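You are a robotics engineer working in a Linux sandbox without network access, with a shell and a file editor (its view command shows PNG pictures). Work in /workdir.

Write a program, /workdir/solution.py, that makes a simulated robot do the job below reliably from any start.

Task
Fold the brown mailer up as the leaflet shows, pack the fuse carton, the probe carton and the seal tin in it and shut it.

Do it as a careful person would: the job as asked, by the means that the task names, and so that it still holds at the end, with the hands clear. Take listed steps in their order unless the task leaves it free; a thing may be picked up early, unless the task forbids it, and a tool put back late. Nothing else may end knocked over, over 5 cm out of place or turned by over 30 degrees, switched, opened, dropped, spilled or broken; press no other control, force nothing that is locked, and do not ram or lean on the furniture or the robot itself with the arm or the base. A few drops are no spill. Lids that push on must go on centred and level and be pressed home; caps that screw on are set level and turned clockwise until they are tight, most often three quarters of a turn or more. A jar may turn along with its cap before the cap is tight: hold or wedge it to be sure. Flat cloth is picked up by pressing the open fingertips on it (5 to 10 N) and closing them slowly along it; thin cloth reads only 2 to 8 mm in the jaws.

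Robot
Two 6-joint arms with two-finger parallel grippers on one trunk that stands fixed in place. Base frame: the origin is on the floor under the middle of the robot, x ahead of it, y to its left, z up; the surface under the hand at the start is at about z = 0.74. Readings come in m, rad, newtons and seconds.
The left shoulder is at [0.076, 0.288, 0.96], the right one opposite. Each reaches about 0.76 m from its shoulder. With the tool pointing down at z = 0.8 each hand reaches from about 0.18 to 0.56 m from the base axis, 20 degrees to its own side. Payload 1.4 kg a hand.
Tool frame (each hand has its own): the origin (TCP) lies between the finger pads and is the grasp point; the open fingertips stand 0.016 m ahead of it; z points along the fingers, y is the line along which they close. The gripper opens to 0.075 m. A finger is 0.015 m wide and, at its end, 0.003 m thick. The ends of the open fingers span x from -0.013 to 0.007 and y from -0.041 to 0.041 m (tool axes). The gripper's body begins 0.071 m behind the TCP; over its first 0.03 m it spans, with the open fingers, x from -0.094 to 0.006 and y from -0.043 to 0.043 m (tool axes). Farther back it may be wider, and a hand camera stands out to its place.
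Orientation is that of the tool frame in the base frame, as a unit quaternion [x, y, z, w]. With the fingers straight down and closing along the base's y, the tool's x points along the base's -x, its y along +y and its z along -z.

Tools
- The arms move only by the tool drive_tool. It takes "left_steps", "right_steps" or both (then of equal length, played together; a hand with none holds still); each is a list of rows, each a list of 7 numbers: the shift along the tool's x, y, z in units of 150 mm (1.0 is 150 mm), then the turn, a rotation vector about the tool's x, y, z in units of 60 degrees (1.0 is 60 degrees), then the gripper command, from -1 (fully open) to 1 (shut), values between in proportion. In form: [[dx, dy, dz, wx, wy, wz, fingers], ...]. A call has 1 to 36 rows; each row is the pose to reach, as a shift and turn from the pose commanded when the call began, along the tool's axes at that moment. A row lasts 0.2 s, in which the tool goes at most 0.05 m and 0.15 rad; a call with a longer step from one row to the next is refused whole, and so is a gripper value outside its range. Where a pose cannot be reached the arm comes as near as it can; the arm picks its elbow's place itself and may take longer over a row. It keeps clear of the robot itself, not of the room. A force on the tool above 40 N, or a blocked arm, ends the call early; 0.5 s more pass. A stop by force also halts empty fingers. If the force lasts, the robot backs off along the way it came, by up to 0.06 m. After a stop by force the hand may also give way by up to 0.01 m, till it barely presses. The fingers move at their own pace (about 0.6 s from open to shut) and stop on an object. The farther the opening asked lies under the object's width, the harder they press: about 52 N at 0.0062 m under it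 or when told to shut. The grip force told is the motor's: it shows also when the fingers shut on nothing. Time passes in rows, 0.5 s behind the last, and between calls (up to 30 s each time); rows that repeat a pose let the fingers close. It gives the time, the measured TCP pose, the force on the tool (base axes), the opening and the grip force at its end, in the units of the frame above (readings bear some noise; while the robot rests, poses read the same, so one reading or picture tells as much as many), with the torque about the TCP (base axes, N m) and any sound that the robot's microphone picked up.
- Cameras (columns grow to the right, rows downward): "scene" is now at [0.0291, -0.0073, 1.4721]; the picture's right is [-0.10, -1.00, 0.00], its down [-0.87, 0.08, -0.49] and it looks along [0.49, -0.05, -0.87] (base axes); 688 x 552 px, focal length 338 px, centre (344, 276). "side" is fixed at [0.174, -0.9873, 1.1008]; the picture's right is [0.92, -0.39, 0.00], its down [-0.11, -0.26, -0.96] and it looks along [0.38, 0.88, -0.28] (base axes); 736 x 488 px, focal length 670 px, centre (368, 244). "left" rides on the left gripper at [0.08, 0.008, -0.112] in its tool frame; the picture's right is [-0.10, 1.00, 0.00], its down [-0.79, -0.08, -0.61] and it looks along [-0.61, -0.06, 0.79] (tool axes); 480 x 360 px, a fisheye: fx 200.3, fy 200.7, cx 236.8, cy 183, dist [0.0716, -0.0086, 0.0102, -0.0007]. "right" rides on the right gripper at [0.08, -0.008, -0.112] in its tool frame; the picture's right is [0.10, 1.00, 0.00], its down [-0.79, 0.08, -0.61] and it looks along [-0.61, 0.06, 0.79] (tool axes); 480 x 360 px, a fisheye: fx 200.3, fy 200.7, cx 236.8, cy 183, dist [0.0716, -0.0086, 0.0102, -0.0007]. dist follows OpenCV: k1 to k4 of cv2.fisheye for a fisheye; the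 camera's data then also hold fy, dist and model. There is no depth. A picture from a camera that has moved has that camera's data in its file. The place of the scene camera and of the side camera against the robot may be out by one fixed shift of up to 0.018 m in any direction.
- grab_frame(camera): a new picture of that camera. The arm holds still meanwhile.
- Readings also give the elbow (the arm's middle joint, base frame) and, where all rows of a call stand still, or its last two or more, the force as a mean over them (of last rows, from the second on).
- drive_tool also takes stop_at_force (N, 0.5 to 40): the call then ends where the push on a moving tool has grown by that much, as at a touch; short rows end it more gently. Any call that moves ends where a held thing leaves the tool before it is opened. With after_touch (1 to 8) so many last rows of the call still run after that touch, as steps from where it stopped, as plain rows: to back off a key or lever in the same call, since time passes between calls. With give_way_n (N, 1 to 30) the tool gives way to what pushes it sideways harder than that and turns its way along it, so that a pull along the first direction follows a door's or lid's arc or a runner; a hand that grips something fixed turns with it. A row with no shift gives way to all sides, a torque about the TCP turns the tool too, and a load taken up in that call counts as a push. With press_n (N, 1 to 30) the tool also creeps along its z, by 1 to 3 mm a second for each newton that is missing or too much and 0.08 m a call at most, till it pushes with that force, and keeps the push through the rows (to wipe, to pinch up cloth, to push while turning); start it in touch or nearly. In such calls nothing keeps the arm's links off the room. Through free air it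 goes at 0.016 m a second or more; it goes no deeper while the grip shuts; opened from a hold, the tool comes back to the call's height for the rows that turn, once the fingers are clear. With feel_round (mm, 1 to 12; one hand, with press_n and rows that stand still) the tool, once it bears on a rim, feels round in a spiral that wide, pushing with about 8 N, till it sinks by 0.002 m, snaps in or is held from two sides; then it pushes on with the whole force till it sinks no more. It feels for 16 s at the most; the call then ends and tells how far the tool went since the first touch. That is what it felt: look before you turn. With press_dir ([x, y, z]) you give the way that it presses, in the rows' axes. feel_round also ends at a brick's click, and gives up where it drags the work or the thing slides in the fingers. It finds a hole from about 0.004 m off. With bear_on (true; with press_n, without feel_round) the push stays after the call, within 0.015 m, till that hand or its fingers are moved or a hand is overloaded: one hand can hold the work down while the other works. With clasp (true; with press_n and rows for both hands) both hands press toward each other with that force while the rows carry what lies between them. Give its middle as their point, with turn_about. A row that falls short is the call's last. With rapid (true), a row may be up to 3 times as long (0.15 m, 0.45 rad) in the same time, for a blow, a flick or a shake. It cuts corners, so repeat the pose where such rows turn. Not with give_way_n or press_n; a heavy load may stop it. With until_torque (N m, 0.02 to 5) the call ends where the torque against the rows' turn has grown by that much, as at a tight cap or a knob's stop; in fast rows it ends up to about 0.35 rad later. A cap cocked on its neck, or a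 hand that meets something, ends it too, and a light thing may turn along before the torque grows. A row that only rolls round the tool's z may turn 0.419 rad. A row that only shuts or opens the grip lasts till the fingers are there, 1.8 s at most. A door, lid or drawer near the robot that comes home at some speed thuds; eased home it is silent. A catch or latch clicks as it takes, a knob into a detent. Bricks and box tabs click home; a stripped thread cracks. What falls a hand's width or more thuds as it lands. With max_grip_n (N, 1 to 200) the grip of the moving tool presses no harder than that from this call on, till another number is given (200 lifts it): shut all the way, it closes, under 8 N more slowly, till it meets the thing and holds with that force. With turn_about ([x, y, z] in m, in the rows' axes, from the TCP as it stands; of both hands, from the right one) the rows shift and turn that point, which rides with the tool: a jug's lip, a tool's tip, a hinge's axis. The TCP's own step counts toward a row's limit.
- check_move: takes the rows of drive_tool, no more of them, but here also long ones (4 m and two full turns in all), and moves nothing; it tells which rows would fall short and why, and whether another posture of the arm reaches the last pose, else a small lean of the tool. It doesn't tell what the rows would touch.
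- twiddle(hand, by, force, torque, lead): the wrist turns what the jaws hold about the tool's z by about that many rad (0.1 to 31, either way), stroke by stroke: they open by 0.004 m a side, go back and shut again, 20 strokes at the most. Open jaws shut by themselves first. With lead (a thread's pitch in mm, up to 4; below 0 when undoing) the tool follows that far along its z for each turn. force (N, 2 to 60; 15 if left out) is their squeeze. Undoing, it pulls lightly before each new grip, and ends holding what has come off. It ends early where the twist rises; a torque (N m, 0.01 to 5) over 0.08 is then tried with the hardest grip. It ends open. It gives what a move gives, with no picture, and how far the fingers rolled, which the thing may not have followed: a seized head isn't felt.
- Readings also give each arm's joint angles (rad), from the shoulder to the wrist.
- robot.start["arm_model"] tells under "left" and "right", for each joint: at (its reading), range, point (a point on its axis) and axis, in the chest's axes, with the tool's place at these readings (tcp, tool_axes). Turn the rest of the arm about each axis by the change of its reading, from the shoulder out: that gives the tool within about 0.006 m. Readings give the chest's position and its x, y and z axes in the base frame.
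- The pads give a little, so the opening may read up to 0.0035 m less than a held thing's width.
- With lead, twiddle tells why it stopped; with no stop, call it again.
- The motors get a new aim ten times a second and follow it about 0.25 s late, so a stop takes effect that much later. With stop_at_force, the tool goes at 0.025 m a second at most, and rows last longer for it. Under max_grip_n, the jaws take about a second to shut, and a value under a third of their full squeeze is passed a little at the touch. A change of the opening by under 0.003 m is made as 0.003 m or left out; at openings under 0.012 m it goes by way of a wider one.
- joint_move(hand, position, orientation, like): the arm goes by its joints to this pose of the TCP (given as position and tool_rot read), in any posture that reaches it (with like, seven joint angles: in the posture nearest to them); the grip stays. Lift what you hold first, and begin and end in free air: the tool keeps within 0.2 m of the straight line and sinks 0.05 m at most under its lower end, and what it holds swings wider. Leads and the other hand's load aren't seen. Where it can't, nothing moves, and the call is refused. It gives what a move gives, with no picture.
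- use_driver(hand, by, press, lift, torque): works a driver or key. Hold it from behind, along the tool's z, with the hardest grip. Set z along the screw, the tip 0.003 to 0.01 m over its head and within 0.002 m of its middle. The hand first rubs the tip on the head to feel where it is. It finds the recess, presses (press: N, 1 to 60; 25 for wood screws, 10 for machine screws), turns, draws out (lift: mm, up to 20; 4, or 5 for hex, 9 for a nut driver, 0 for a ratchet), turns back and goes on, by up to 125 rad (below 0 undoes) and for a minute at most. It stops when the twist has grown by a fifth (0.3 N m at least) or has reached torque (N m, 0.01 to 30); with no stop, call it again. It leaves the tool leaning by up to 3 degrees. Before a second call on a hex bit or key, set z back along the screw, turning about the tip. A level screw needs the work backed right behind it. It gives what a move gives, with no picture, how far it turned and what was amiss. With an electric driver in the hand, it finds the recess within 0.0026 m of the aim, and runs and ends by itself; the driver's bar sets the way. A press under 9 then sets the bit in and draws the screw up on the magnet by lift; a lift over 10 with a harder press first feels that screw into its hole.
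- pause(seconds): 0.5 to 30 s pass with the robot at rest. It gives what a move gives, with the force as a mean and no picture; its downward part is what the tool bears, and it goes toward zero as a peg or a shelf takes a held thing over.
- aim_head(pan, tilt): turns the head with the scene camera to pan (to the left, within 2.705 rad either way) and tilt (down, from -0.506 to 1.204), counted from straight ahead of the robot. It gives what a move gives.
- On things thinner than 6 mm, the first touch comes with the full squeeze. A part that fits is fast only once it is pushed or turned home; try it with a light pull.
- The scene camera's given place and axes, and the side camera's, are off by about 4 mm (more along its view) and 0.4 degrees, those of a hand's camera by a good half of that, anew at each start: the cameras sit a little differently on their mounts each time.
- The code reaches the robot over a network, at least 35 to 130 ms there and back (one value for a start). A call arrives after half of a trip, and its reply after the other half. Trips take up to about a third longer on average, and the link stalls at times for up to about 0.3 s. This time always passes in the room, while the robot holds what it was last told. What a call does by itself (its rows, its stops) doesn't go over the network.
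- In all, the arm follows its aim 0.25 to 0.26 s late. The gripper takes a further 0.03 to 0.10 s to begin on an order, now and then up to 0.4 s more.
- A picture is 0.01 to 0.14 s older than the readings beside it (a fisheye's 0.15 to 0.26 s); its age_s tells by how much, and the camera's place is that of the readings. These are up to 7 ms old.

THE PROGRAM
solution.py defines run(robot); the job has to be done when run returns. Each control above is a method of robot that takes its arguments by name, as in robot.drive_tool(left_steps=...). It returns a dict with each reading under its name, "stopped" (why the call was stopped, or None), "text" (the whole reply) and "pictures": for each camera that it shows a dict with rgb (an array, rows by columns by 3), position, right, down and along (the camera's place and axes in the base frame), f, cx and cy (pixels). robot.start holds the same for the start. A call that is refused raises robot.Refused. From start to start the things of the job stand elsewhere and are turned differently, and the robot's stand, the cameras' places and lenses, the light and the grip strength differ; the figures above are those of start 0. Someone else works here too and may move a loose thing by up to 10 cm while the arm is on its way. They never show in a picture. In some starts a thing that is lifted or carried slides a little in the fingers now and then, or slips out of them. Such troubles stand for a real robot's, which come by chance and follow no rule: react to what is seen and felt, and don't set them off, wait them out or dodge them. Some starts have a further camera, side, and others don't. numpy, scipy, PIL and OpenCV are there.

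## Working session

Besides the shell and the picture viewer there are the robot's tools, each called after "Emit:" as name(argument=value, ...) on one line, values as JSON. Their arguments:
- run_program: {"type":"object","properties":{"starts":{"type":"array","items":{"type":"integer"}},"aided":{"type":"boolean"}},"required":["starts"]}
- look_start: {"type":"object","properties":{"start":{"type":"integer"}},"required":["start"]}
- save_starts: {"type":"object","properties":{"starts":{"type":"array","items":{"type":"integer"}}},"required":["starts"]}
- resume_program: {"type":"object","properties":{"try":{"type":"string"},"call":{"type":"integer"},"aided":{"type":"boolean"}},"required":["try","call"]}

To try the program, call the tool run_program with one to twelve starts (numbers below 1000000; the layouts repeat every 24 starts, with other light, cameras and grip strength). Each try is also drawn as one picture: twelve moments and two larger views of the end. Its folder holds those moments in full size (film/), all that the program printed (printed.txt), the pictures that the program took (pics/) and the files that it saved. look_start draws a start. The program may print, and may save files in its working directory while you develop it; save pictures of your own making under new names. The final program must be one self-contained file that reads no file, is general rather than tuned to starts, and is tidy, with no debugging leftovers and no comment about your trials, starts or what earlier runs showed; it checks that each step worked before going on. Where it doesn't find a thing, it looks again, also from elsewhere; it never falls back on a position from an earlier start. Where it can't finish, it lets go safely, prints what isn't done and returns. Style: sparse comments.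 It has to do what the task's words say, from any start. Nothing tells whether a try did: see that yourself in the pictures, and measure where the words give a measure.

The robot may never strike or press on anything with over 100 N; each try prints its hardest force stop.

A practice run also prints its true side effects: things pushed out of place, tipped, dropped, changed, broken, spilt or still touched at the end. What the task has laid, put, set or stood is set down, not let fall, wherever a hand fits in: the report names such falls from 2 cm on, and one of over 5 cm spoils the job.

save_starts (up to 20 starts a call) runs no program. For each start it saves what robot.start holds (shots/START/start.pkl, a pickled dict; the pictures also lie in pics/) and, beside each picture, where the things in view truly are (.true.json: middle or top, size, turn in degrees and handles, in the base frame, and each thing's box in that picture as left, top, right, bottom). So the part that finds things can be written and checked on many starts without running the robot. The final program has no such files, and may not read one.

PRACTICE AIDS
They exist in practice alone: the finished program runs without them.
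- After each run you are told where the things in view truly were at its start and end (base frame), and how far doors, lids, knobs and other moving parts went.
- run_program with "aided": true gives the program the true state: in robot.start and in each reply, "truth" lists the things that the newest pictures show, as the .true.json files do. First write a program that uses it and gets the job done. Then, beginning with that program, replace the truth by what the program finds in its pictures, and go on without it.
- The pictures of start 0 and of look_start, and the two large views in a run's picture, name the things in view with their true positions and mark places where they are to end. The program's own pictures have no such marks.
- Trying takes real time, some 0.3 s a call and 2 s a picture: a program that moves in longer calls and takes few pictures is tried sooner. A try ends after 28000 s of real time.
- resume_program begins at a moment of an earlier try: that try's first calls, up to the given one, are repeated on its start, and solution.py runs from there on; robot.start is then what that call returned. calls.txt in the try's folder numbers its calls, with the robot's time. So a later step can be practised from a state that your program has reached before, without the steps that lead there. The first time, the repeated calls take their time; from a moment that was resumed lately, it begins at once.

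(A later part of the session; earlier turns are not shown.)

```bash
cd /workdir; cat dev/src/b_card.py dev/src/c_body.py dev/src/e_motion.py
```

```text
# The mailer's frame: origin under the middle of its floor, x toward its right wall, y toward its lid.
HALF = 1.5
FLOOR_X, FLOOR_Y, WALL = 98.4, 61.5, 68.0
EAR_X, LID_X, LID_Y, TUCK_Y = 95.0, 87.0, 129.4, 249.1
TOP_X, INNER_X, EDGE_X, TUCK_END = 166.4, 173.2, 240.2, 313.0
SIDE = {1: "+", -1: "-"}


def both_sides(half):
    return half + [(-x, y) for x, y in half[::-1]]


def make_panels():
    """name: (parent, point on the crease, outward direction, outline)"""
    notch = [(10, -129.3), (8.7, -124.3), (5, -120.6), (1, -119.4)]
    tuck = [(83, TUCK_Y), (83, 295), (81, 303), (76, 309.5), (67, TUCK_END)]
    panels = {
        "floor": (None, (0, 0), (0, 0), both_sides([(FLOOR_X, -FLOOR_Y), (FLOOR_X, FLOOR_Y)])),
        "front": ("floor", (0, -FLOOR_Y), (0, -1), both_sides([(EAR_X, -FLOOR_Y), (EAR_X, -129.3)] + notch)),
        "back": ("floor", (0, FLOOR_Y), (0, 1), both_sides([(EAR_X, FLOOR_Y), (EAR_X, LID_Y)])),
        "lid": ("back", (0, LID_Y), (0, 1), both_sides([(LID_X, LID_Y), (LID_X, TUCK_Y)])),
        "tuck": ("lid", (0, TUCK_Y), (0, 1), both_sides(tuck)),
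    }
    ear = [(EAR_X, 64.5), (149, 64.5), (153, 68), (153, 113), (131, 125.5), (EAR_X, 128)]
    wing = [(LID_X, 132), (100, 136), (115, 145), (135, 166), (147, 187), (147, 225), (LID_X, 244)]
    outer = [(FLOOR_X, -62.5), (TOP_X, -62.5), (TOP_X, 62.5), (FLOOR_X, 62.5)]
    top = [(TOP_X, -58.5), (INNER_X, -58.5), (INNER_X, 58.5), (TOP_X, 58.5)]
    inner = [(INNER_X, 58.5), (EDGE_X, 56), (EDGE_X, 44), (242.7, 43), (242.7, 21), (EDGE_X, 20)]
    inner = inner + [(x, -y) for x, y in inner[::-1]]
    for s, tag in ((1, "+"), (-1, "-")):
        for name, parent, x, outline in (
            ("front_ear", "front", EAR_X, [(x, -y) for x, y in ear]),
            ("back_ear", "back", EAR_X, ear),
            ("wing", "lid", LID_X, wing),
            ("outer", "floor", FLOOR_X, outer),
            ("top", "outer" + tag, TOP_X, top),
            ("inner", "top" + tag, INNER_X, inner),
        ):
            panels[name + tag] = (parent, (s * x, 0), (s, 0), [(s * u, v) for u, v in outline])
    return panels


PANELS = make_panels()
CREASES = [name for name in PANELS if name != "floor"]


def crease_line(name):
    _, point, out, _ = PANELS[name]
    return vec(*point, HALF), cross(vec(*out, 0), EZ)


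def crease_length(name):
    return np.ptp(np.array(PANELS[name][3]) @ crease_line(name)[1][:2])


def lineage(name):
    return [] if name == "floor" else lineage(PANELS[name][0]) + [name]


def offspring(name):
    return [other for other in CREASES if name in lineage(other)]


class Mailer:
    """Where the mailer is and how far each crease is folded."""

    def __init__(self, T, angles=None):
        self.T = T.copy()
        self.angles = dict.fromkeys(CREASES, 0.0) | (angles or {})

    def but(self, angles=None, T=None):
        return Mailer(self.T if T is None else T, self.angles | (angles or {}))

    def frames(self):
        frames = {"floor": self.T}
        for name in CREASES:
            frames[name] = frames[PANELS[name][0]] @ turn_about(*crease_line(name), self.angles[name])
        return frames

    def at(self, x, y, z=0.0):
        return apply(self.T, (x, y, z))

    def on(self, panel, x, y, z=0.0):
        """Where a point of the flat blank is now."""
        return apply(self.frames()[panel], (x, y, z))

    def dir(self, x, y, z=0.0):
        return self.T[:3, :3] @ vec(x, y, z)


def make_rims(step):
    """Points along each panel's rim with their tangents and outward normals, in the flat blank."""
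    rims = {}
    for name, (_, _, _, outline) in PANELS.items():
        outline = np.array(outline, float)
        if cv2.contourArea(outline.astype(np.float32), True) < 0:
            outline = outline[::-1]
        rows = []
        for a, b in zip(outline, np.roll(outline, -1, axis=0)):
            length = np.linalg.norm(b - a)
            n, t = int(round(length / step)), (b - a) / length
            rows += [[*(a + (b - a) * (i + 0.5) / n), HALF, *t, 0, t[1], -t[0], 0] for i in range(n)]
        ring = resample(outline, 12)
        rims[name] = (np.array(rows), np.column_stack([ring, np.full(len(ring), HALF)]))
    return rims


RIMS = make_rims(5.0)


def block(xs, ys, zs):
    return np.array([(x, y, z) for x in xs for y in ys for z in zs], float)


def rod(a, b, radius):
    along = unit(b - a)
    u = unit(cross(along, EX if abs(along[0]) < 0.8 else EY))
    ring = [radius * (cosd(t) * u + sind(t) * cross(along, u)) for t in range(0, 360, 45)]
    return np.array([end + r for end in (a, b) for r in ring])


def faces(piece):
    return np.unique(np.round(ConvexHull(piece).equations, 4), axis=0)


def edge_points(piece, count):
    i, j = np.triu_indices(len(piece), 1)
    return np.vstack([piece] + [piece[i] + t * (piece[j] - piece[i]) for t in np.linspace(0, 1, count + 2)[1:-1]])


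# Convex pieces of a gripper in its tool frame; the finger is the +y one, shut.
FINGER = np.vstack([block((-11, 6), (0, 3), [16]), block((-94, 6), (2, 23), [-58]), block((-94, 6), (2, 23), [-72])])
PALM = [block((-94, 6), (-43, 43), (-72, -100)), block((66, 105), (-22, 22), (-105, -142))]
FINGER_FACES, PALM_FACES = faces(FINGER), [faces(piece) for piece in PALM]
PLATE = block((-300, 140), (-420, 420), (800, 890))


def hand_pieces(width):
    finger = FINGER + (0, width / 2, 0)
    return [finger, finger * (1, -1, 1)] + PALM


def limbs(T, points, dirs):
    """The rest of an arm as capsules: two ends and a radius each."""
    _, shoulder, elbow, wrist, side_motor, roll = points
    up = cross(dirs[2], unit(wrist - elbow))
    up *= np.sign(up @ (elbow - shoulder))
    inward = dirs[4] * np.sign(dirs[4] @ (roll - side_motor))
    return [
        (*apply(T, [(-15, 0, -140), (80, 0, -125)]), 11),
        (*apply(T, [(-44, 0, -115), (-44, 0, -175)]), 36),
        (side_motor + 25 * inward, side_motor - 25 * inward, 40),
        (wrist - 20 * dirs[3], wrist + 20 * dirs[3], 42),
        (wrist, side_motor, 36),
        (elbow + 55 * up, wrist, 38),
        (elbow + 55 * up, elbow, 54),
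        (shoulder, elbow, 42),
    ]


def from_segment(P, a, b):
    t = np.clip((P - a) @ (b - a) / ((b - a) @ (b - a)), 0, 1)
    return np.sqrt(np.sum((P - a - t[:, None] * (b - a)) ** 2, axis=1))


def balls(points, radius):
    return np.column_stack([points, np.full(len(points), radius)])


def apart(first, second):
    return (cdist(first[:, :3], second[:, :3]) - first[:, 3:] - second[:, 3]).min()


class Shape:
    """The room that an arm takes up in one posture."""

    def __init__(self, chain, q, width):
        self.T, points, dirs = chain.links(q)
        self.width, self.limbs = width, limbs(self.T, points, dirs)

    def pieces(self):
        hand = [apply(self.T, piece) for piece in hand_pieces(self.width)]
        return hand + [rod(a - 0.6 * r * unit(b - a), b + 0.6 * r * unit(b - a), r) for a, b, r in self.limbs]

    def balls(self, hand_count=3):
        hand = np.vstack([edge_points(piece, hand_count) for piece in hand_pieces(self.width)])
        hand = hand[np.unique(np.round(hand / 10), axis=0, return_index=True)[1]]
        rest = [balls(np.linspace(a, b, 2 + int(np.linalg.norm(b - a) / 20)), r) for a, b, r in self.limbs]
        return np.vstack([balls(apply(self.T, hand), 0)] + rest)

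    def from_balls(self, things):
        if not len(things):
            return np.inf
        P, radius = things[:, :3], things[:, 3]
        least = min((from_segment(P, a, b) - radius).min() - r for a, b, r in self.limbs)
        local = (P - self.T[:3, 3]) @ self.T[:3, :3]
        near = np.sum((local - (0, 0, -65)) ** 2, axis=1) < (190 + radius) ** 2
        if near.any():
            local, radius = local[near], radius[near]
            tests = [(local, planes) for planes in PALM_FACES]
            tests += [(local * (1, s, 1) - (0, self.width / 2, 0), FINGER_FACES) for s in (1, -1)]
            least = min([least] + [((Q @ planes[:, :3].T + planes[:, 3]).max(1) - radius).min() for Q, planes in tests])
        return least

    def from_furniture(self, tips=True):
        """Distance from the bench top and from the plate that the arms stand on."""
        hand = np.vstack(hand_pieces(self.width))
        hand = apply(self.T, hand if tips else hand[hand[:, 2] < 0])
        ends = np.array([(*p, r) for a, b, r in self.limbs[:-2] for p in (a, b)])
        things = np.vstack([balls(hand, 0), ends])
        outside = np.maximum(things[:, :3] - PLATE.max(0), PLATE.min(0) - things[:, :3])
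        plate = np.linalg.norm(np.maximum(outside, 0), axis=1) - 15
        return (np.minimum(plate, things[:, 2] - BENCH) - things[:, 3]).min()


def make_skins(step):
    skins = {}
    for name, (_, _, _, outline) in PANELS.items():
        outline = np.array(outline, np.float32)
        (x0, y0), (x1, y1) = outline.min(0), outline.max(0)
        grid = [(x, y) for x in np.arange(x0, x1, step) for y in np.arange(y0, y1, step)]
        inside = [p for p in grid if cv2.pointPolygonTest(outline, tuple(map(float, p)), True) > step / 2]
        flat = np.vstack([resample(outline, step / 2)] + inside)
        skins[name] = np.column_stack([flat, np.full(len(flat), HALF)])
    return skins


SKINS = make_skins(12.0)
PRESS_SPOTS = [(name, vec(x, y, 2 * HALF)) for name, (_, _, _, outline) in PANELS.items()
               for x in range(-210, 211, 35) for y in range(-105, 300, 35)
               if cv2.pointPolygonTest(np.array(outline, np.float32), (x, y), True) > 18]


def card_balls(box, touched=(), lying=True):
    """The mailer as balls; panels that the hand may touch count as farther off than they are."""
    parts = [balls(apply(F, SKINS[name]), -14.0 if name in touched else HALF) for name, F in box.frames().items()]
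    things = np.vstack(parts)
    return things if lying else things[things[:, 2] > BENCH + 6]


STIFFNESS = 1000 * vec(75, 75, 75, 12, 11.5, 10.5)
FRICTION = np.radians([0.15, 0.42, 0.38, 0.33, 0.28, 0.25])
FLEX = np.radians([0.06, 0.06, 0.06, 0.3, 0.3, 0.3]) / 1000
MASSES, USUAL_WEIGHT = vec(1.2, 0.9, 0.45, 0.4, 0.9), vec(0, 9300, 5100, 400, 0, 0)
TIP = vec(-3, 0, 16)
OPEN = 75.0
ROW = 0.2


class Failed(Exception):
    pass


class Moved(Failed):
    """The thing that a hand was making for is no longer where it was."""


class Aim:
    """Where a tool should truly be, its opening, and the force it should exert at a point of it."""

    def __init__(self, T, width, force=(0, 0, 0), point=TIP, torque=(0, 0, 0)):
        self.T, self.width = T, width
        self.force, self.point, self.torque = vec(*force), vec(*point), vec(*torque)

    def but(self, **changes):
        return Aim(**(vars(self) | changes))

    def shifted(self, by):
        return self.but(T=pose(by) @ self.T)

    def spot(self):
        return apply(self.T, self.point)

    def toward(self, other, t):
        R = blend(self.T, other.T, t)[:3, :3]
        a, b = apply(self.T, other.point), other.spot()
        mixed = {k: (1 - t) * vars(self)[k] + t * vars(other)[k] for k in ("width", "force", "point", "torque")}
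        return Aim(pose(a + t * (b - a) - R @ other.point, R), **mixed)


def aim_at(place, R, width, point=TIP, force=(0, 0, 0)):
    return Aim(pose(place - R @ vec(*point), R), width, force, point)


class Arm:
    """One arm, with what separates its readings and commands from where it truly is."""

    def __init__(self, name, start):
        self.name = name
        self.chain = Chain(start["arm_model"][name], start["chest position"])
        self.side = self.chain.side
        self.offset, self.lead = np.zeros(6), np.zeros(6)
        self.read(start)
        self.commanded = self.chain.fk(self.read_q)
        self.aim, self.unsure = Aim(self.T, self.width), False
        self.engaged, self.cargo = False, None
        self.mount = inv(self.commanded) @ Picture(name, start["pictures"][name]).T

    def read(self, reply):
        def value(key):
            return np.array(reply.get(f"{self.name}_mean {key}", reply[f"{self.name}_{key}"]))

        self.read_q = self.chain.ik(pose(1000 * value("position"), Rotation.from_quat(value("tool_rot")).as_matrix()))
        if self.read_q is None:
            self.read_q = value("joint angles")[Chain.USED]
        self.width, self.squeeze = 1000 * float(value("width")), float(value("gripper_force"))
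        self.felt = np.r_[value("force"), 1000 * value("torque")]

    def error(self, q, load):
        T, points, dirs = self.chain.links(q)
        centres = np.vstack([(points[1:3] + points[2:4]) / 2, points[4:], apply(T, (-35, 0, -90))])
        moments = MASSES * (centres - points[:, None]).transpose(2, 0, 1) * np.triu(np.ones((6, 5)), -1)
        weight = 9.81 * (dirs[:, 1] * moments[0].sum(1) - dirs[:, 0] * moments[1].sum(1))
        return self.offset + FLEX * (weight - USUAL_WEIGHT - load)

    def load(self):
        """The joint torques with which the arm pushes on things."""
        q = self.chain.ik(self.commanded)
        return np.zeros(6) if q is None else STIFFNESS * (q - self.lead - self.read_q)

    @property
    def q(self):
        return self.read_q + self.error(self.read_q, self.load())

    @property
    def T(self):
        return self.chain.fk(self.q)

    def spot(self, point=None):
        return apply(self.T, self.aim.point if point is None else point)

    def push(self):
        """The force that the fingertips exert."""
        J = self.chain.jacobian(self.q, self.aim.point)[1][:3]
        return np.linalg.lstsq(J.T / FRICTION[:, None] / STIFFNESS[:, None], self.load() / FRICTION / STIFFNESS, None)[0]

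    def reaches(self, aim):
        q = self.chain.ik(aim.T)
        return q is not None and self.chain.slack(q) > 1

    def shape(self):
        return Shape(self.chain, self.q, self.width)

    def resync(self):
        load = -self.chain.jacobian(self.read_q)[1].T @ self.felt
        self.commanded, self.lead = self.chain.fk(self.read_q + load / STIFFNESS), np.zeros(6)
        self.aim, self.unsure = Aim(self.T, self.aim.width, point=self.aim.point), True

    def commands(self, aims):
        """For each aim, the lead that overcomes the joints' friction and the pose to command."""
        out, lead, before = [], self.lead, self.chain.ik(self.aim.T)
        for aim in aims:
            q = self.chain.ik(aim.T)
            if q is None:
                raise Failed(f"a place is out of the {self.name} arm's reach")
            if before is not None:
                lead = np.clip(lead + 1.5 * (q - before), -FRICTION, FRICTION)
            load = self.chain.jacobian(q, aim.point)[1].T @ np.r_[aim.force, aim.torque]
            before, q = q, q - self.error(q, load) + load / STIFFNESS + lead
            out.append((aim, lead, self.chain.fk(np.clip(q, self.chain.low + 0.01, self.chain.high - 0.01))))
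        return out

    def timed(self, way, speed, spin):
        """The aims from the present one on, the share of the time at which each is due, and the rows needed."""
        aims = [self.aim] + list(way)
        cost = [0.0]
        for a, b in zip(aims, aims[1:]):
            d, turn = gap(a.T, b.T)
            push = np.linalg.norm(a.force - b.force)
            cost.append(cost[-1] + max(d / speed, turn / spin, push / 12, abs(a.width - b.width) / 120, 0.01) / ROW)
        return aims, np.array(cost) / cost[-1], cost[-1]


def along(aims, marks, t):
    i = int(np.clip(np.searchsorted(marks, t) - 1, 0, len(aims) - 2))
    return aims[i].toward(aims[i + 1], (t - marks[i]) / (marks[i + 1] - marks[i]))


def find_path(start, goal, free, low, high):
    """Joint postures from start to goal with free straight ways between them (RRT-Connect)."""
    weight = vec(450, 450, 300, 260, 200, 130)
    rng = np.random.default_rng(0)

    def advance(a, b):
        n = 1 + int(np.linalg.norm((b - a) * weight) / 14)
        for i in range(1, n + 1):
            if not free(a + (b - a) * i / n):
                return a + (b - a) * max(i - 2, 0) / n, False
        return b, True

    if advance(start, goal)[1]:
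        return [start, goal]
    trees = [([start], [None]), ([goal], [None])]

    def grow(tree, q):
        i = int(np.argmin(np.linalg.norm((np.array(tree[0]) - q) * weight, axis=1)))
        end, arrived = advance(tree[0][i], q)
        tree[0].append(end)
        tree[1].append(i)
        return end, arrived

    def branch(tree, i):
        return [] if i is None else branch(tree, tree[1][i]) + [tree[0][i]]

    for k in range(400):
        spread = vec(0.5, 0.35, 0.35, 0.5, 0.5, 0.6) * (0.5 + k / 200)
        q = start + (goal - start) * rng.random() + spread * (rng.standard_normal(6) - vec(0, 0.7, 0.3, 0, 0, 0))
        end, _ = grow(trees[k % 2], np.clip(q, low, high))
        if grow(trees[1 - k % 2], end)[1]:
            break
    else:
        return None
    path = branch(trees[0], len(trees[0][0]) - 1) + branch(trees[1], len(trees[1][0]) - 1)[-2::-1]
    for _ in range(25):
        if len(path) < 3:
            break
        i, j = np.sort(rng.choice(len(path) - 1, 2, replace=False))
        a, b = (path[k] + (path[k + 1] - path[k]) * rng.random() for k in (i, j))
        if advance(a, b)[1]:
            path = path[:i + 1] + [a, b] + path[j + 1:]
    return path


class Rig:
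    """Moves the two arms."""

    def __init__(self, robot):
        self.robot = robot
        self.arms = {name: Arm(name, robot.start) for name in HANDS}
        self.left, self.right = self.arms.values()
        self.clicks, self.recovering = 0, False

    def other(self, arm):
        return self.right if arm is self.left else self.left

    def take(self, reply):
        self.clicks += sum(line.count("click") for line in reply["text"].splitlines() if line.startswith("heard"))
        for arm in self.arms.values():
            arm.read(reply)
        return reply

    def move(self, ways, speed=150.0, spin=36.0, still=1, resume=2, **options):
        """Leads each arm through its aims; tells whether the move ran to its end."""
        timed = {arm: arm.timed(way, speed, spin) for arm, way in ways.items()}
        pace = np.ones(int(np.ceil(max(rows for _, _, rows in timed.values()))))
        times = np.cumsum(np.r_[0.4, pace, 0.4, 0.15] if speed > 60 else pace)
        plan = {}
        for arm, (aims, marks, _) in timed.items():
            shares = times / times[-1]
            if len(aims) > 2 and len(ways) > 1:
                shares = np.interp(shares, np.linspace(0, 1, len(marks)), marks)
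            plan[arm] = arm.commands([along(aims, marks, t) for t in shares])
            plan[arm] += plan[arm][-1:] * still
        return self.play(plan, resume, options)

    def play(self, plan, resume, options):
        """Sends planned commands, and takes them up again where card that left the jaws has ended a call."""
        last, steps = {arm: arm.commanded for arm in plan}, {arm: [] for arm in plan}
        for row in zip(*plan.values()):
            jumps = [gap(last[arm], T) for arm, (_, _, T) in zip(plan, row)]
            n = max(int(max(d / 48, turn / 8.3)) + 1 for d, turn in jumps)
            for arm, (aim, lead, T) in zip(plan, row):
                steps[arm] += [(aim, lead, blend(last[arm], T, (k + 1) / n)) for k in range(n)]
                last[arm] = T
        total = max(map(len, steps.values()))
        for part in np.array_split(np.arange(total), int(np.ceil(total / 36))):
            text = self.drive({arm: [steps[arm][i] for i in part] for arm in plan}, options)
            if text is None:
                continue
            self.recover(plan)
            slipped = re.search(r"stopped in row (\d+).*held thing", text)
            if not (slipped and resume):
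                return False
            first = part[0] + min(max(int(slipped[1]) - 2, 0), len(part) - 1)
            return self.play({arm: own[first:] for arm, own in steps.items()}, resume - 1, options)
        return True

    def drive(self, steps, options):
        """One call of the arms; gives the reply's text if it fell short."""
        rows = {}
        for arm, own in steps.items():
            relative = [(inv(arm.commanded) @ T, aim.width) for aim, _, T in own]
            rows[arm.name + "_steps"] = [
                [*map(float, T[:3, 3] / 150), *map(float, logm(T[:3, :3]) * 3 / np.pi),
                 float(np.clip(1 - 2 * width / OPEN, -1, 1))] for T, width in relative]
            arm.aim, arm.lead, arm.commanded = own[-1]
        reply = self.take(self.robot.drive_tool(**rows, **options))
        return reply["text"] if reply["stopped"] or "out of reach" in reply["text"] else None

    def recover(self, moving):
        """A call that falls short resets both arms' commands, so a hand that was pressing has to press anew."""
        self.take(self.robot.pause(seconds=0.8))
        for arm in self.arms.values():
            aim = arm.aim
            arm.resync()
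            if arm not in moving and np.linalg.norm(aim.force) > 1 and not self.recovering:
                self.recovering = True
                self.move({arm: [aim.shifted((arm.spot() - aim.spot()) * (1, 1, 0))]}, speed=40)
                self.recovering = False

    def settle(self, arm):
        """Makes the robot's commanded pose exactly the one that is kept here, in free air."""
        turn = Rotation.from_matrix(arm.commanded[:3, :3]).as_quat()
        try:
            self.take(self.robot.joint_move(hand=arm.name, position=(arm.commanded[:3, 3] / 1000).tolist(),
                                            orientation=turn.tolist(), like=np.insert(arm.read_q, 2, 0).tolist()))
            arm.unsure = False
        except self.robot.Refused:
            pass

    def route(self, arm, goal, things, margin=15.0):
        """Aims that lead to the goal clear of the furniture, the other arm and the given balls."""
        chain, width = arm.chain, max(arm.width, goal.width)
        partner = self.other(arm).shape().balls() + (0, 0, 0, 15)
        things = np.vstack([things, partner])

        def room(q):
            shape = Shape(chain, q, width)
            least = min(shape.from_furniture(), shape.from_balls(things))
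            if arm.cargo is None:
                return least
            cargo = balls(apply(shape.T, arm.cargo[:, :3]), arm.cargo[0, 3])
            return min(least, apart(cargo, things), (cargo[:, 2] - cargo[:, 3]).min() - BENCH)

        start, end = chain.ik(arm.aim.T), chain.ik(goal.T)
        if start is None or end is None or chain.slack(end) < 0:
            return None
        ends = [(chain.fk(q), min(room(q), margin) - 1.5) for q in (start, end)]

        def free(q):
            T = chain.fk(q)
            need = min([margin] + [least + 0.15 * gap(T, near)[0] for near, least in ends])
            return room(q) > need

        low, high = chain.low + 0.06, chain.high - 0.06
        low[[2, 4]], high[4] = (0.55, 0.3), np.pi - 0.3
        path = find_path(start, end, free, low, high)
        if path is None:
            return None
        postures = [a + (b - a) * t for a, b in zip(path, path[1:])
                    for t in np.linspace(0, 1, 2 + int(np.abs(b - a).max() / 0.03))[1:]]
        widths = np.linspace(arm.aim.width, goal.width, len(postures) + 1)[1:]
        return [Aim(chain.fk(q), w) for q, w in zip(postures[:-1], widths)] + [goal]

    def travel(self, arm, goal, things, margin=15.0):
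        for _ in range(3):
            way = self.route(arm, goal, things, margin) or self.route(arm, goal, things, margin / 3)
            if way is None:
                break
            if self.move({arm: way}, speed=220, spin=40):
                if arm.unsure:
                    self.settle(arm)
                return
        raise Failed(f"the {arm.name} arm finds no free way")
```

```bash
cd /workdir; cat dev/src/h_fold.py
```

```text
LIMIT = 140.0
PALM_EDGE = (3, 0, -58)


def finger(place, R, inward, width, toward, force=(0, 0, 0)):
    """The aim that puts the inner edge of the open gripper's outer fingertip at a place."""
    corner = -2.5 + 8.5 * np.tanh(6 * R[:, 0] @ toward)
    return aim_at(place, R, width, (corner, -np.sign(R[:, 1] @ inward) * width / 2, 16), force)


def rolled(m):
    return {name + SIDE[m]: 90.0 for name in ("outer", "top", "inner", "front_ear", "back_ear")}


class Folder(Bench):
    """The ways of holding, lifting and folding the card.

    A stance gives the hand's heading, its lean from the vertical and the side of its camera, in the mailer's
    frame; mirror is -1 where the mailer's left and right are to be swapped."""

    def axes(self, mirror, *stances):
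        def way(angle):
            return self.box.dir(mirror * cosd(angle), sind(angle))

        return [pointing(way(heading), lean, way(camera)) for heading, lean, camera in stances]

    def hold(self, arm, x, y, keys, force, *shapes):
        """Presses the card onto the bench at a place, clear of the shapes that the mailer is to take."""
        place = self.box.at(x, y, 2 * HALF)
        if arm.engaged and np.linalg.norm(arm.spot() - place) < 12:
            return
        self.park(self.rig.other(arm))
        self.free(arm)
        aim, = self.stroke(arm, [(lambda R: fingertip(place, R, -EZ), self.around(arm, *shapes))], keys, want=5)
        self.approach(arm, aim, 30 * unit(EZ - aim.T[:3, 2]))
        self.move(arm, aim, aim.but(force=-force * EZ), speed=40)

    def brace(self, arm, push):
        """Lets the other hand, if it holds the card down, lean against a push that this one is to make."""
        holder = self.rig.other(arm)
        if holder.aim.force[2] < -5:
            self.move(holder, holder.aim.but(force=holder.aim.force * EZ - 0.4 * push * (1, 1, 0)))

    def pry(self, arm, panel, edge, angles, push, keys):
        """Lifts a lying panel by friction: a fingertip bears on its edge and takes it up until its creases give."""
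        flat = self.box
        inward = -flat.dir(*PANELS[panel][2])
        stations = []
        for t in np.linspace(0, 1, 7) ** 1.3:
            box = flat.but({k: flat.angles[k] + t * (a - flat.angles[k]) for k, a in angles.items()})
            F = box.frames()[panel]
            force = push * min(1, 1.75 - 1.25 * t) * (-F[:3, :3] @ vec(*PANELS[panel][2], 0) + 0.25 * min(1, 2.5 * t) * F[:3, 2])
            stations.append((partial(finger, apply(F, (*edge, 0.5)), inward=inward, width=45, toward=-EZ, force=force),
                             self.around(arm, box, touched=[name for k in angles for name in offspring(k)])))
        way = self.stroke(arm, stations, keys, freedom=(0, 0.5, 0))
        first = way[0].but(force=-3 * EZ)
        self.approach(arm, first.shifted(-7 * inward), 25 * EZ)
        self.move(arm, first.shifted(-7 * inward), speed=20)
        self.brace(arm, push * inward)
        self.move(arm, first.shifted(4 * inward), first.shifted(4 * inward).but(force=4.5 * inward - 3 * EZ), speed=20)
        self.note("pry in", arm)
        miss = arm.spot() - first.spot()
        if miss @ inward < 9:
            way = [aim.shifted(miss) for aim in way]
            self.move(arm, way[0].but(force=way[0].force - 2 * EZ), *way[1:], speed=40)
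            self.note("pry up", arm)
        off = arm.aim.but(force=(0, 0, 0))
        self.move(arm, off, off.shifted(-12 * unit(arm.aim.force) + 4 * EZ), speed=50)
        self.brace(arm, np.zeros(3))
        self.withdraw(arm, 10 * EZ - 40 * inward)
        self.box = flat.but({k: max(flat.angles[k], 0.5 * (a - 18)) for k, a in angles.items()})

    def resistance(self, box, crease, panel, spot):
        """The push on a panel that keeps its crease folded as in box."""
        point, axis = crease_line(crease)
        frames = box.frames()
        normal, F = frames[panel][:3, 2], frames[crease]
        lever = cross(apply(frames[panel], (*spot, 0)) - apply(F, point), normal) @ (F[:3, :3] @ axis)
        strain = np.clip((box.angles[crease] - self.box.angles[crease]) / 28, 0, 1)
        return strain * (0.45 + 0.011 * box.angles[crease]) * crease_length(crease) / max(lever, 40) * normal

    def sweep_way(self, arm, crease, panel, spot, angles, keys, bent=None):
        """Aims for the shut fingertips that push a panel round its crease through the given angles."""
        stations = []
        for a in angles:
            box = self.box.but({crease: a} | (bent or {}))
            F, force = box.frames()[panel], self.resistance(box, crease, panel, spot)
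            stations.append((partial(fingertip, apply(F, (*spot, 0)), toward=F[:3, 2], force=force),
                             self.around(arm, box, touched=offspring(crease))))
        return self.stroke(arm, stations, keys)

    def crease(self, arm, crease, panel, spot, keys, dwell, end=LIMIT, bent=None, drag=0.0):
        """Folds a panel as far as it goes and keeps it there, so that it springs back to about upright."""
        angles = np.linspace(self.box.angles[crease] - 6, end, 12)
        way = self.sweep_way(arm, crease, panel, spot, angles, keys, bent)
        way = [aim.but(force=aim.force - drag * np.linalg.norm(aim.force) * EZ) for aim in way]
        out = unit(way[0].spot() - way[1].spot()) - way[0].T[:3, 2]
        self.approach(arm, way[0], 22 * unit(out * (1, 1, 0) + max(out[2], 0) * EZ))
        self.fold_along(arm, way, angles, crease, dwell)

    def fold_along(self, arm, way, angles, crease, dwell):
        if np.linalg.norm(way[-1].force) > 4:
            self.brace(arm, way[-4].force)
        self.move(arm, *way, way[-1].but(force=1.2 * way[-1].force), speed=60)
        self.note("creased", arm)
        for seconds in np.diff(np.r_[np.arange(0, dwell, 30), dwell]):
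            self.rig.take(self.robot.pause(seconds=float(seconds)))
        rest = 0.6 * angles[-1] - 8 + 0.9 * np.sqrt(dwell)
        back = [aim.but(force=aim.force * max(a - rest, 0) / (angles[-1] - rest))
                for aim, a in zip(way, angles) if a > rest - 22]
        self.move(arm, *back[::-1], speed=80)
        self.box = self.box.but({crease: rest})
        self.withdraw(arm)

    def get_under(self, arm, crease, panel, spot, angles, keys, bent=None):
        """Slips the open gripper's outer finger under a raised edge; gives the aims that take it round a crease."""
        inward, stations = -self.box.dir(*PANELS[panel][2]), []
        for a in angles:
            share = min(1, (a - angles[0]) / 25)
            box = self.box.but({crease: a} | {k: self.box.angles[k] * (1 - share) + b * share for k, b in (bent or {}).items()})
            F = box.frames()[panel]
            place, force = apply(F, (*spot, 0 if stations else -10)), self.resistance(box, crease, panel, spot)
            place[2] = max(place[2], BENCH + 4)
            stations.append((partial(finger, place, inward=inward, width=36, toward=F[:3, 2] - EZ, force=force),
                             self.around(arm, box, touched=offspring(crease))))
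        way = self.stroke(arm, stations, keys, freedom=(0.5, 0.5, 0.5))
        outside = way[0].shifted(-26 * inward + 2 * EZ)
        self.approach(arm, outside, 25 * EZ - 10 * inward)
        self.move(arm, outside, way[0], speed=30)
        self.note("under", arm)
        return way

    def leaning(self, m, inward, rearward):
        """Axes for a hand at a side wall, its fingers tilted toward the middle and toward the lid."""
        return axes(self.box.dir(-m * np.tan(np.radians(inward)), np.tan(np.radians(rearward)), -1), self.box.dir(0, -1))

    def side_shape(self, arm, m, rise, first, second):
        """The inner wall's frame with a side folded so, and the things around the hand then."""
        outer, top, inner, *ears = rolled(m)
        box = self.box.but({outer: rise, top: first, inner: second} | {k: max(rise, self.box.angles[k]) for k in ears})
        return box.frames()[inner], self.around(arm, box, touched=rolled(m))

    def break_top(self, arm, m):
        """Pushes a raised side close above its top crease, so that this one gives before the inner wall's does."""
        up, first, second = (self.box.angles[k] for k in list(rolled(m))[:3])
        course = [(rise, first + 2 * t, second + 2 * t, t) for rise, t in zip(np.linspace(up - 12, 88, 5), np.linspace(0, 2.5, 5))]
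        course += [(90, fold, second + 12, 7.5) for fold in np.linspace(first + 22, 100, 4)]
        stations = []
        for *shape, push in course:
            F, things = self.side_shape(arm, m, *shape)
            force = push * (F[:3, 2] if sum(shape) < 170 else self.box.dir(-0.15 * m, 0, -1.1))
            stations.append((partial(fingertip, apply(F, (m * (INNER_X + 16), -8, 0)), toward=F[:3, 2], force=force), things))
        way = self.stroke(arm, stations, [self.leaning(m, *tilts) for tilts in ((58, 28), (48, 33), (20, 33))])
        self.approach(arm, way[0], self.box.dir(m * 25, 0, 5))
        self.move(arm, *way[:6], speed=40, still=3)
        self.note("top loaded", arm)
        self.move(arm, *way[6:], speed=40, still=8)
        self.note("top broken", arm)
        off = way[-1].but(force=(0, 0, 0))
        self.move(arm, off, off.shifted(self.box.dir(m * 25, 0, 35)), off.shifted(self.box.dir(m * 75, 0, 60)))
        self.box, arm.engaged = self.box.but(dict(zip(rolled(m), (49, 52, second + 2)))), False

    def roll_way(self, arm, m):
        """Aims with which the inner finger rolls a side's inner wall over the ears while the outer one backs the wall."""
        up, first, second = (self.box.angles[k] for k in list(rolled(m))[:3])
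        course = [(up - 9, first - 3, second - 3)] + [(up + t * (88 - up), first + 20 * t, second + 12 * t) for t in np.linspace(0, 1, 4)]
        for fold in np.linspace(first + second + 32, 180, 7)[1:]:
            top = np.interp(fold, (first + second + 32, 160, 180), (first + 20, 90, 64))
            course.append((90, top, fold - top))

        def straddle(place, backing, force, R):
            across = R[:, 1] * np.sign(R[:, 1] @ self.box.dir(m, 0))
            width = np.clip(((backing - place) @ across).max(), 0, OPEN)
            return finger(place, R, self.box.dir(m, 0), width, -EZ, force)

        stations, keys = [], []
        for rise, top, inner in course:
            (F, things), turn = self.side_shape(arm, m, rise, top, inner), rise + top + inner
            place = apply(F, (m * (INNER_X + np.interp(turn, (195, 270), (50, 42))), -8, 0))
            wall, clear = self.box.but({"outer" + SIDE[m]: rise}), np.interp(turn, (150, 180, 240), (90, 16, 0))
            backing = [wall.on("outer" + SIDE[m], m * (FLOOR_X + h), -8, -clear) for h in (min(place[2] - BENCH, WALL), WALL + 1)]
            force = np.interp(rise - up, (0, 30), (0, 1)) * np.interp(turn, (115, 200), (1.5, 3)) * F[:3, 2]
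            stations.append((partial(straddle, place, np.array(backing), force if turn < 180 else force * EZ), things))
            keys.append(self.leaning(m, np.interp(turn, (55, 143, 210, 270), (53, 27, 3, -5)), 34))
        return self.stroke(arm, stations, keys[::5], freedom=(0.3, 0.5, 0.2))

    def roll_in(self, arm, m):
        """Rolls a side's inner wall over the ears; tells whether the jaws have ended astride the wall."""
        way = self.roll_way(arm, m)
        self.approach(arm, way[0], 25 * unit(way[0].spot() - way[1].spot() + 5 * EZ))
        for part, tag in ((way[:5], "half"), (way[5:9], "more"), (way[9:], "rolled")):
            done = self.move(arm, *part, speed=40, still=2)
            self.note(tag, arm)
            if not done:
                return False
        return True

    def astride(self, arm, wall, width, force=0.0, lift=0.0):
        """The aim for jaws astride the front wall (0) or a rolled side (1 or -1), with the palm on its top."""
        if wall:
            place, heading = (wall * (100.5 - np.clip(width, 10, 18) / 2), -22), (0, 1)
        else:
            place, heading = (-arm.side * 55, -FLOOR_Y), (arm.side, 0)
        way = self.box.dir(*heading)
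        return aim_at(self.box.at(*place, WALL + 4 + lift), pointing(way, 38, -way), width, PALM_EDGE, -force * EZ)

    def hold_wall(self, arm, wall, goal=None):
        """Takes a wall in the jaws, slides the mailer to a pose if one is given, and presses it on the bench."""
        above = self.astride(arm, wall, 36.0)
        self.approach(arm, above, 55 * EZ - 30 * above.T[:3, 2])
        self.move(arm, self.astride(arm, wall, 0.0, 0, 3), still=5, max_grip_n=25)
        if goal is not None:
            way = []
            for T in swing(self.box.T, goal):
                self.box = self.box.but(T=T)
                way.append(self.astride(arm, wall, 0.0, 0, 3))
            self.move(arm, *way, speed=70)
        self.move(arm, self.astride(arm, wall, 0.0, 13), speed=30, still=2)

    def seat(self, arm, m):
        """With the jaws astride a rolled side, squeezes it and presses its top with the palm till the tabs drop in."""
        clicks = self.rig.clicks
        self.move(arm, arm.aim.but(width=max(arm.aim.width, 27.0)), speed=30, still=2)
        self.move(arm, self.astride(arm, m, 27.0, 0, 10), self.astride(arm, m, 27.0), speed=30)
        self.note("astride", arm)
        for press in (4, 12, 20):
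            self.move(arm, self.astride(arm, m, 20.0, press), self.astride(arm, m, 0.0, press), speed=30, still=5, max_grip_n=200)
            self.note("shut", arm)
            self.move(arm, self.astride(arm, m, 0.0, 26), speed=30, still=3)
            self.note("pressed", arm)
            self.move(arm, self.astride(arm, m, 0.0, 6), speed=30, still=3)
            self.note("eased", arm)
            if self.rig.clicks >= clicks + 2:
                break
        self.free(arm)
        self.box = self.box.but(rolled(m))

    def hold_ears(self, arm, m, stance, out=44.0, force=11.0):
        """Lays a finger across each ear of one side and draws them down and together, which rights both walls."""
        edge = np.interp(out, (36, 58), (125.5, 113))
        R, way = self.axes(-m, stance)[0], []
        for t in np.linspace(0, 1, 4):
            box = self.box.but({wall: self.box.angles[wall] * (1 - t) + 93 * t for wall in ("front", "back")})
            a, b = (box.on(wall + "_ear" + SIDE[m], m * (EAR_X + out), side * edge, HALF) for wall, side in (("front", -1), ("back", 1)))
            way.append(aim_at((a + b) / 2, R, min((b - a) @ box.dir(0, 1) - 7, OPEN), (6, 0, 0), -(0.6 + 0.4 * t) * force * EZ))
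        self.approach(arm, way[0], 30 * EZ)
        self.move(arm, way[0].but(force=(0, 0, 0)), way[0], speed=20)
        self.note("on ears", arm)
        self.move(arm, *way[1:], speed=8, still=3)
        self.note("ears held", arm)
        self.box = box.but({"front": 90, "back": 90})

    def grip(self, arm, force):
        self.rig.move({arm: [arm.aim.but(width=0.0)]}, speed=50, still=6, max_grip_n=force)

    def let_go(self, arm, width):
        self.rig.move({arm: [arm.aim.but(width=width)]}, speed=50, still=2, max_grip_n=200)

    def lead_by_tuck(self, arm, goal):
        """Takes the upright tuck flap in the jaws and slides the mailer to a pose by it."""
        m = arm.side
        hand = pose((-m * 62, 292, HALF), axes(vec(m * sind(57), -cosd(57), 0), vec(-m * cosd(57), -sind(57), 0)))
        boxes = [self.box.but(T=T) for T in swing(self.box.T, goal)]
        way = [Aim(box.frames()["tuck"] @ hand, 0.0) for box in boxes]
        self.approach(arm, way[0].but(width=50.0), -55 * way[0].T[:3, 2])
        self.grip(arm, 20)
        self.move(arm, *way[1:], speed=90)
        self.box = boxes[-1]
        self.let_go(arm, 50.0)
        self.withdraw(arm, -55 * arm.aim.T[:3, 2])

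    def note(self, *words):
        pass
```

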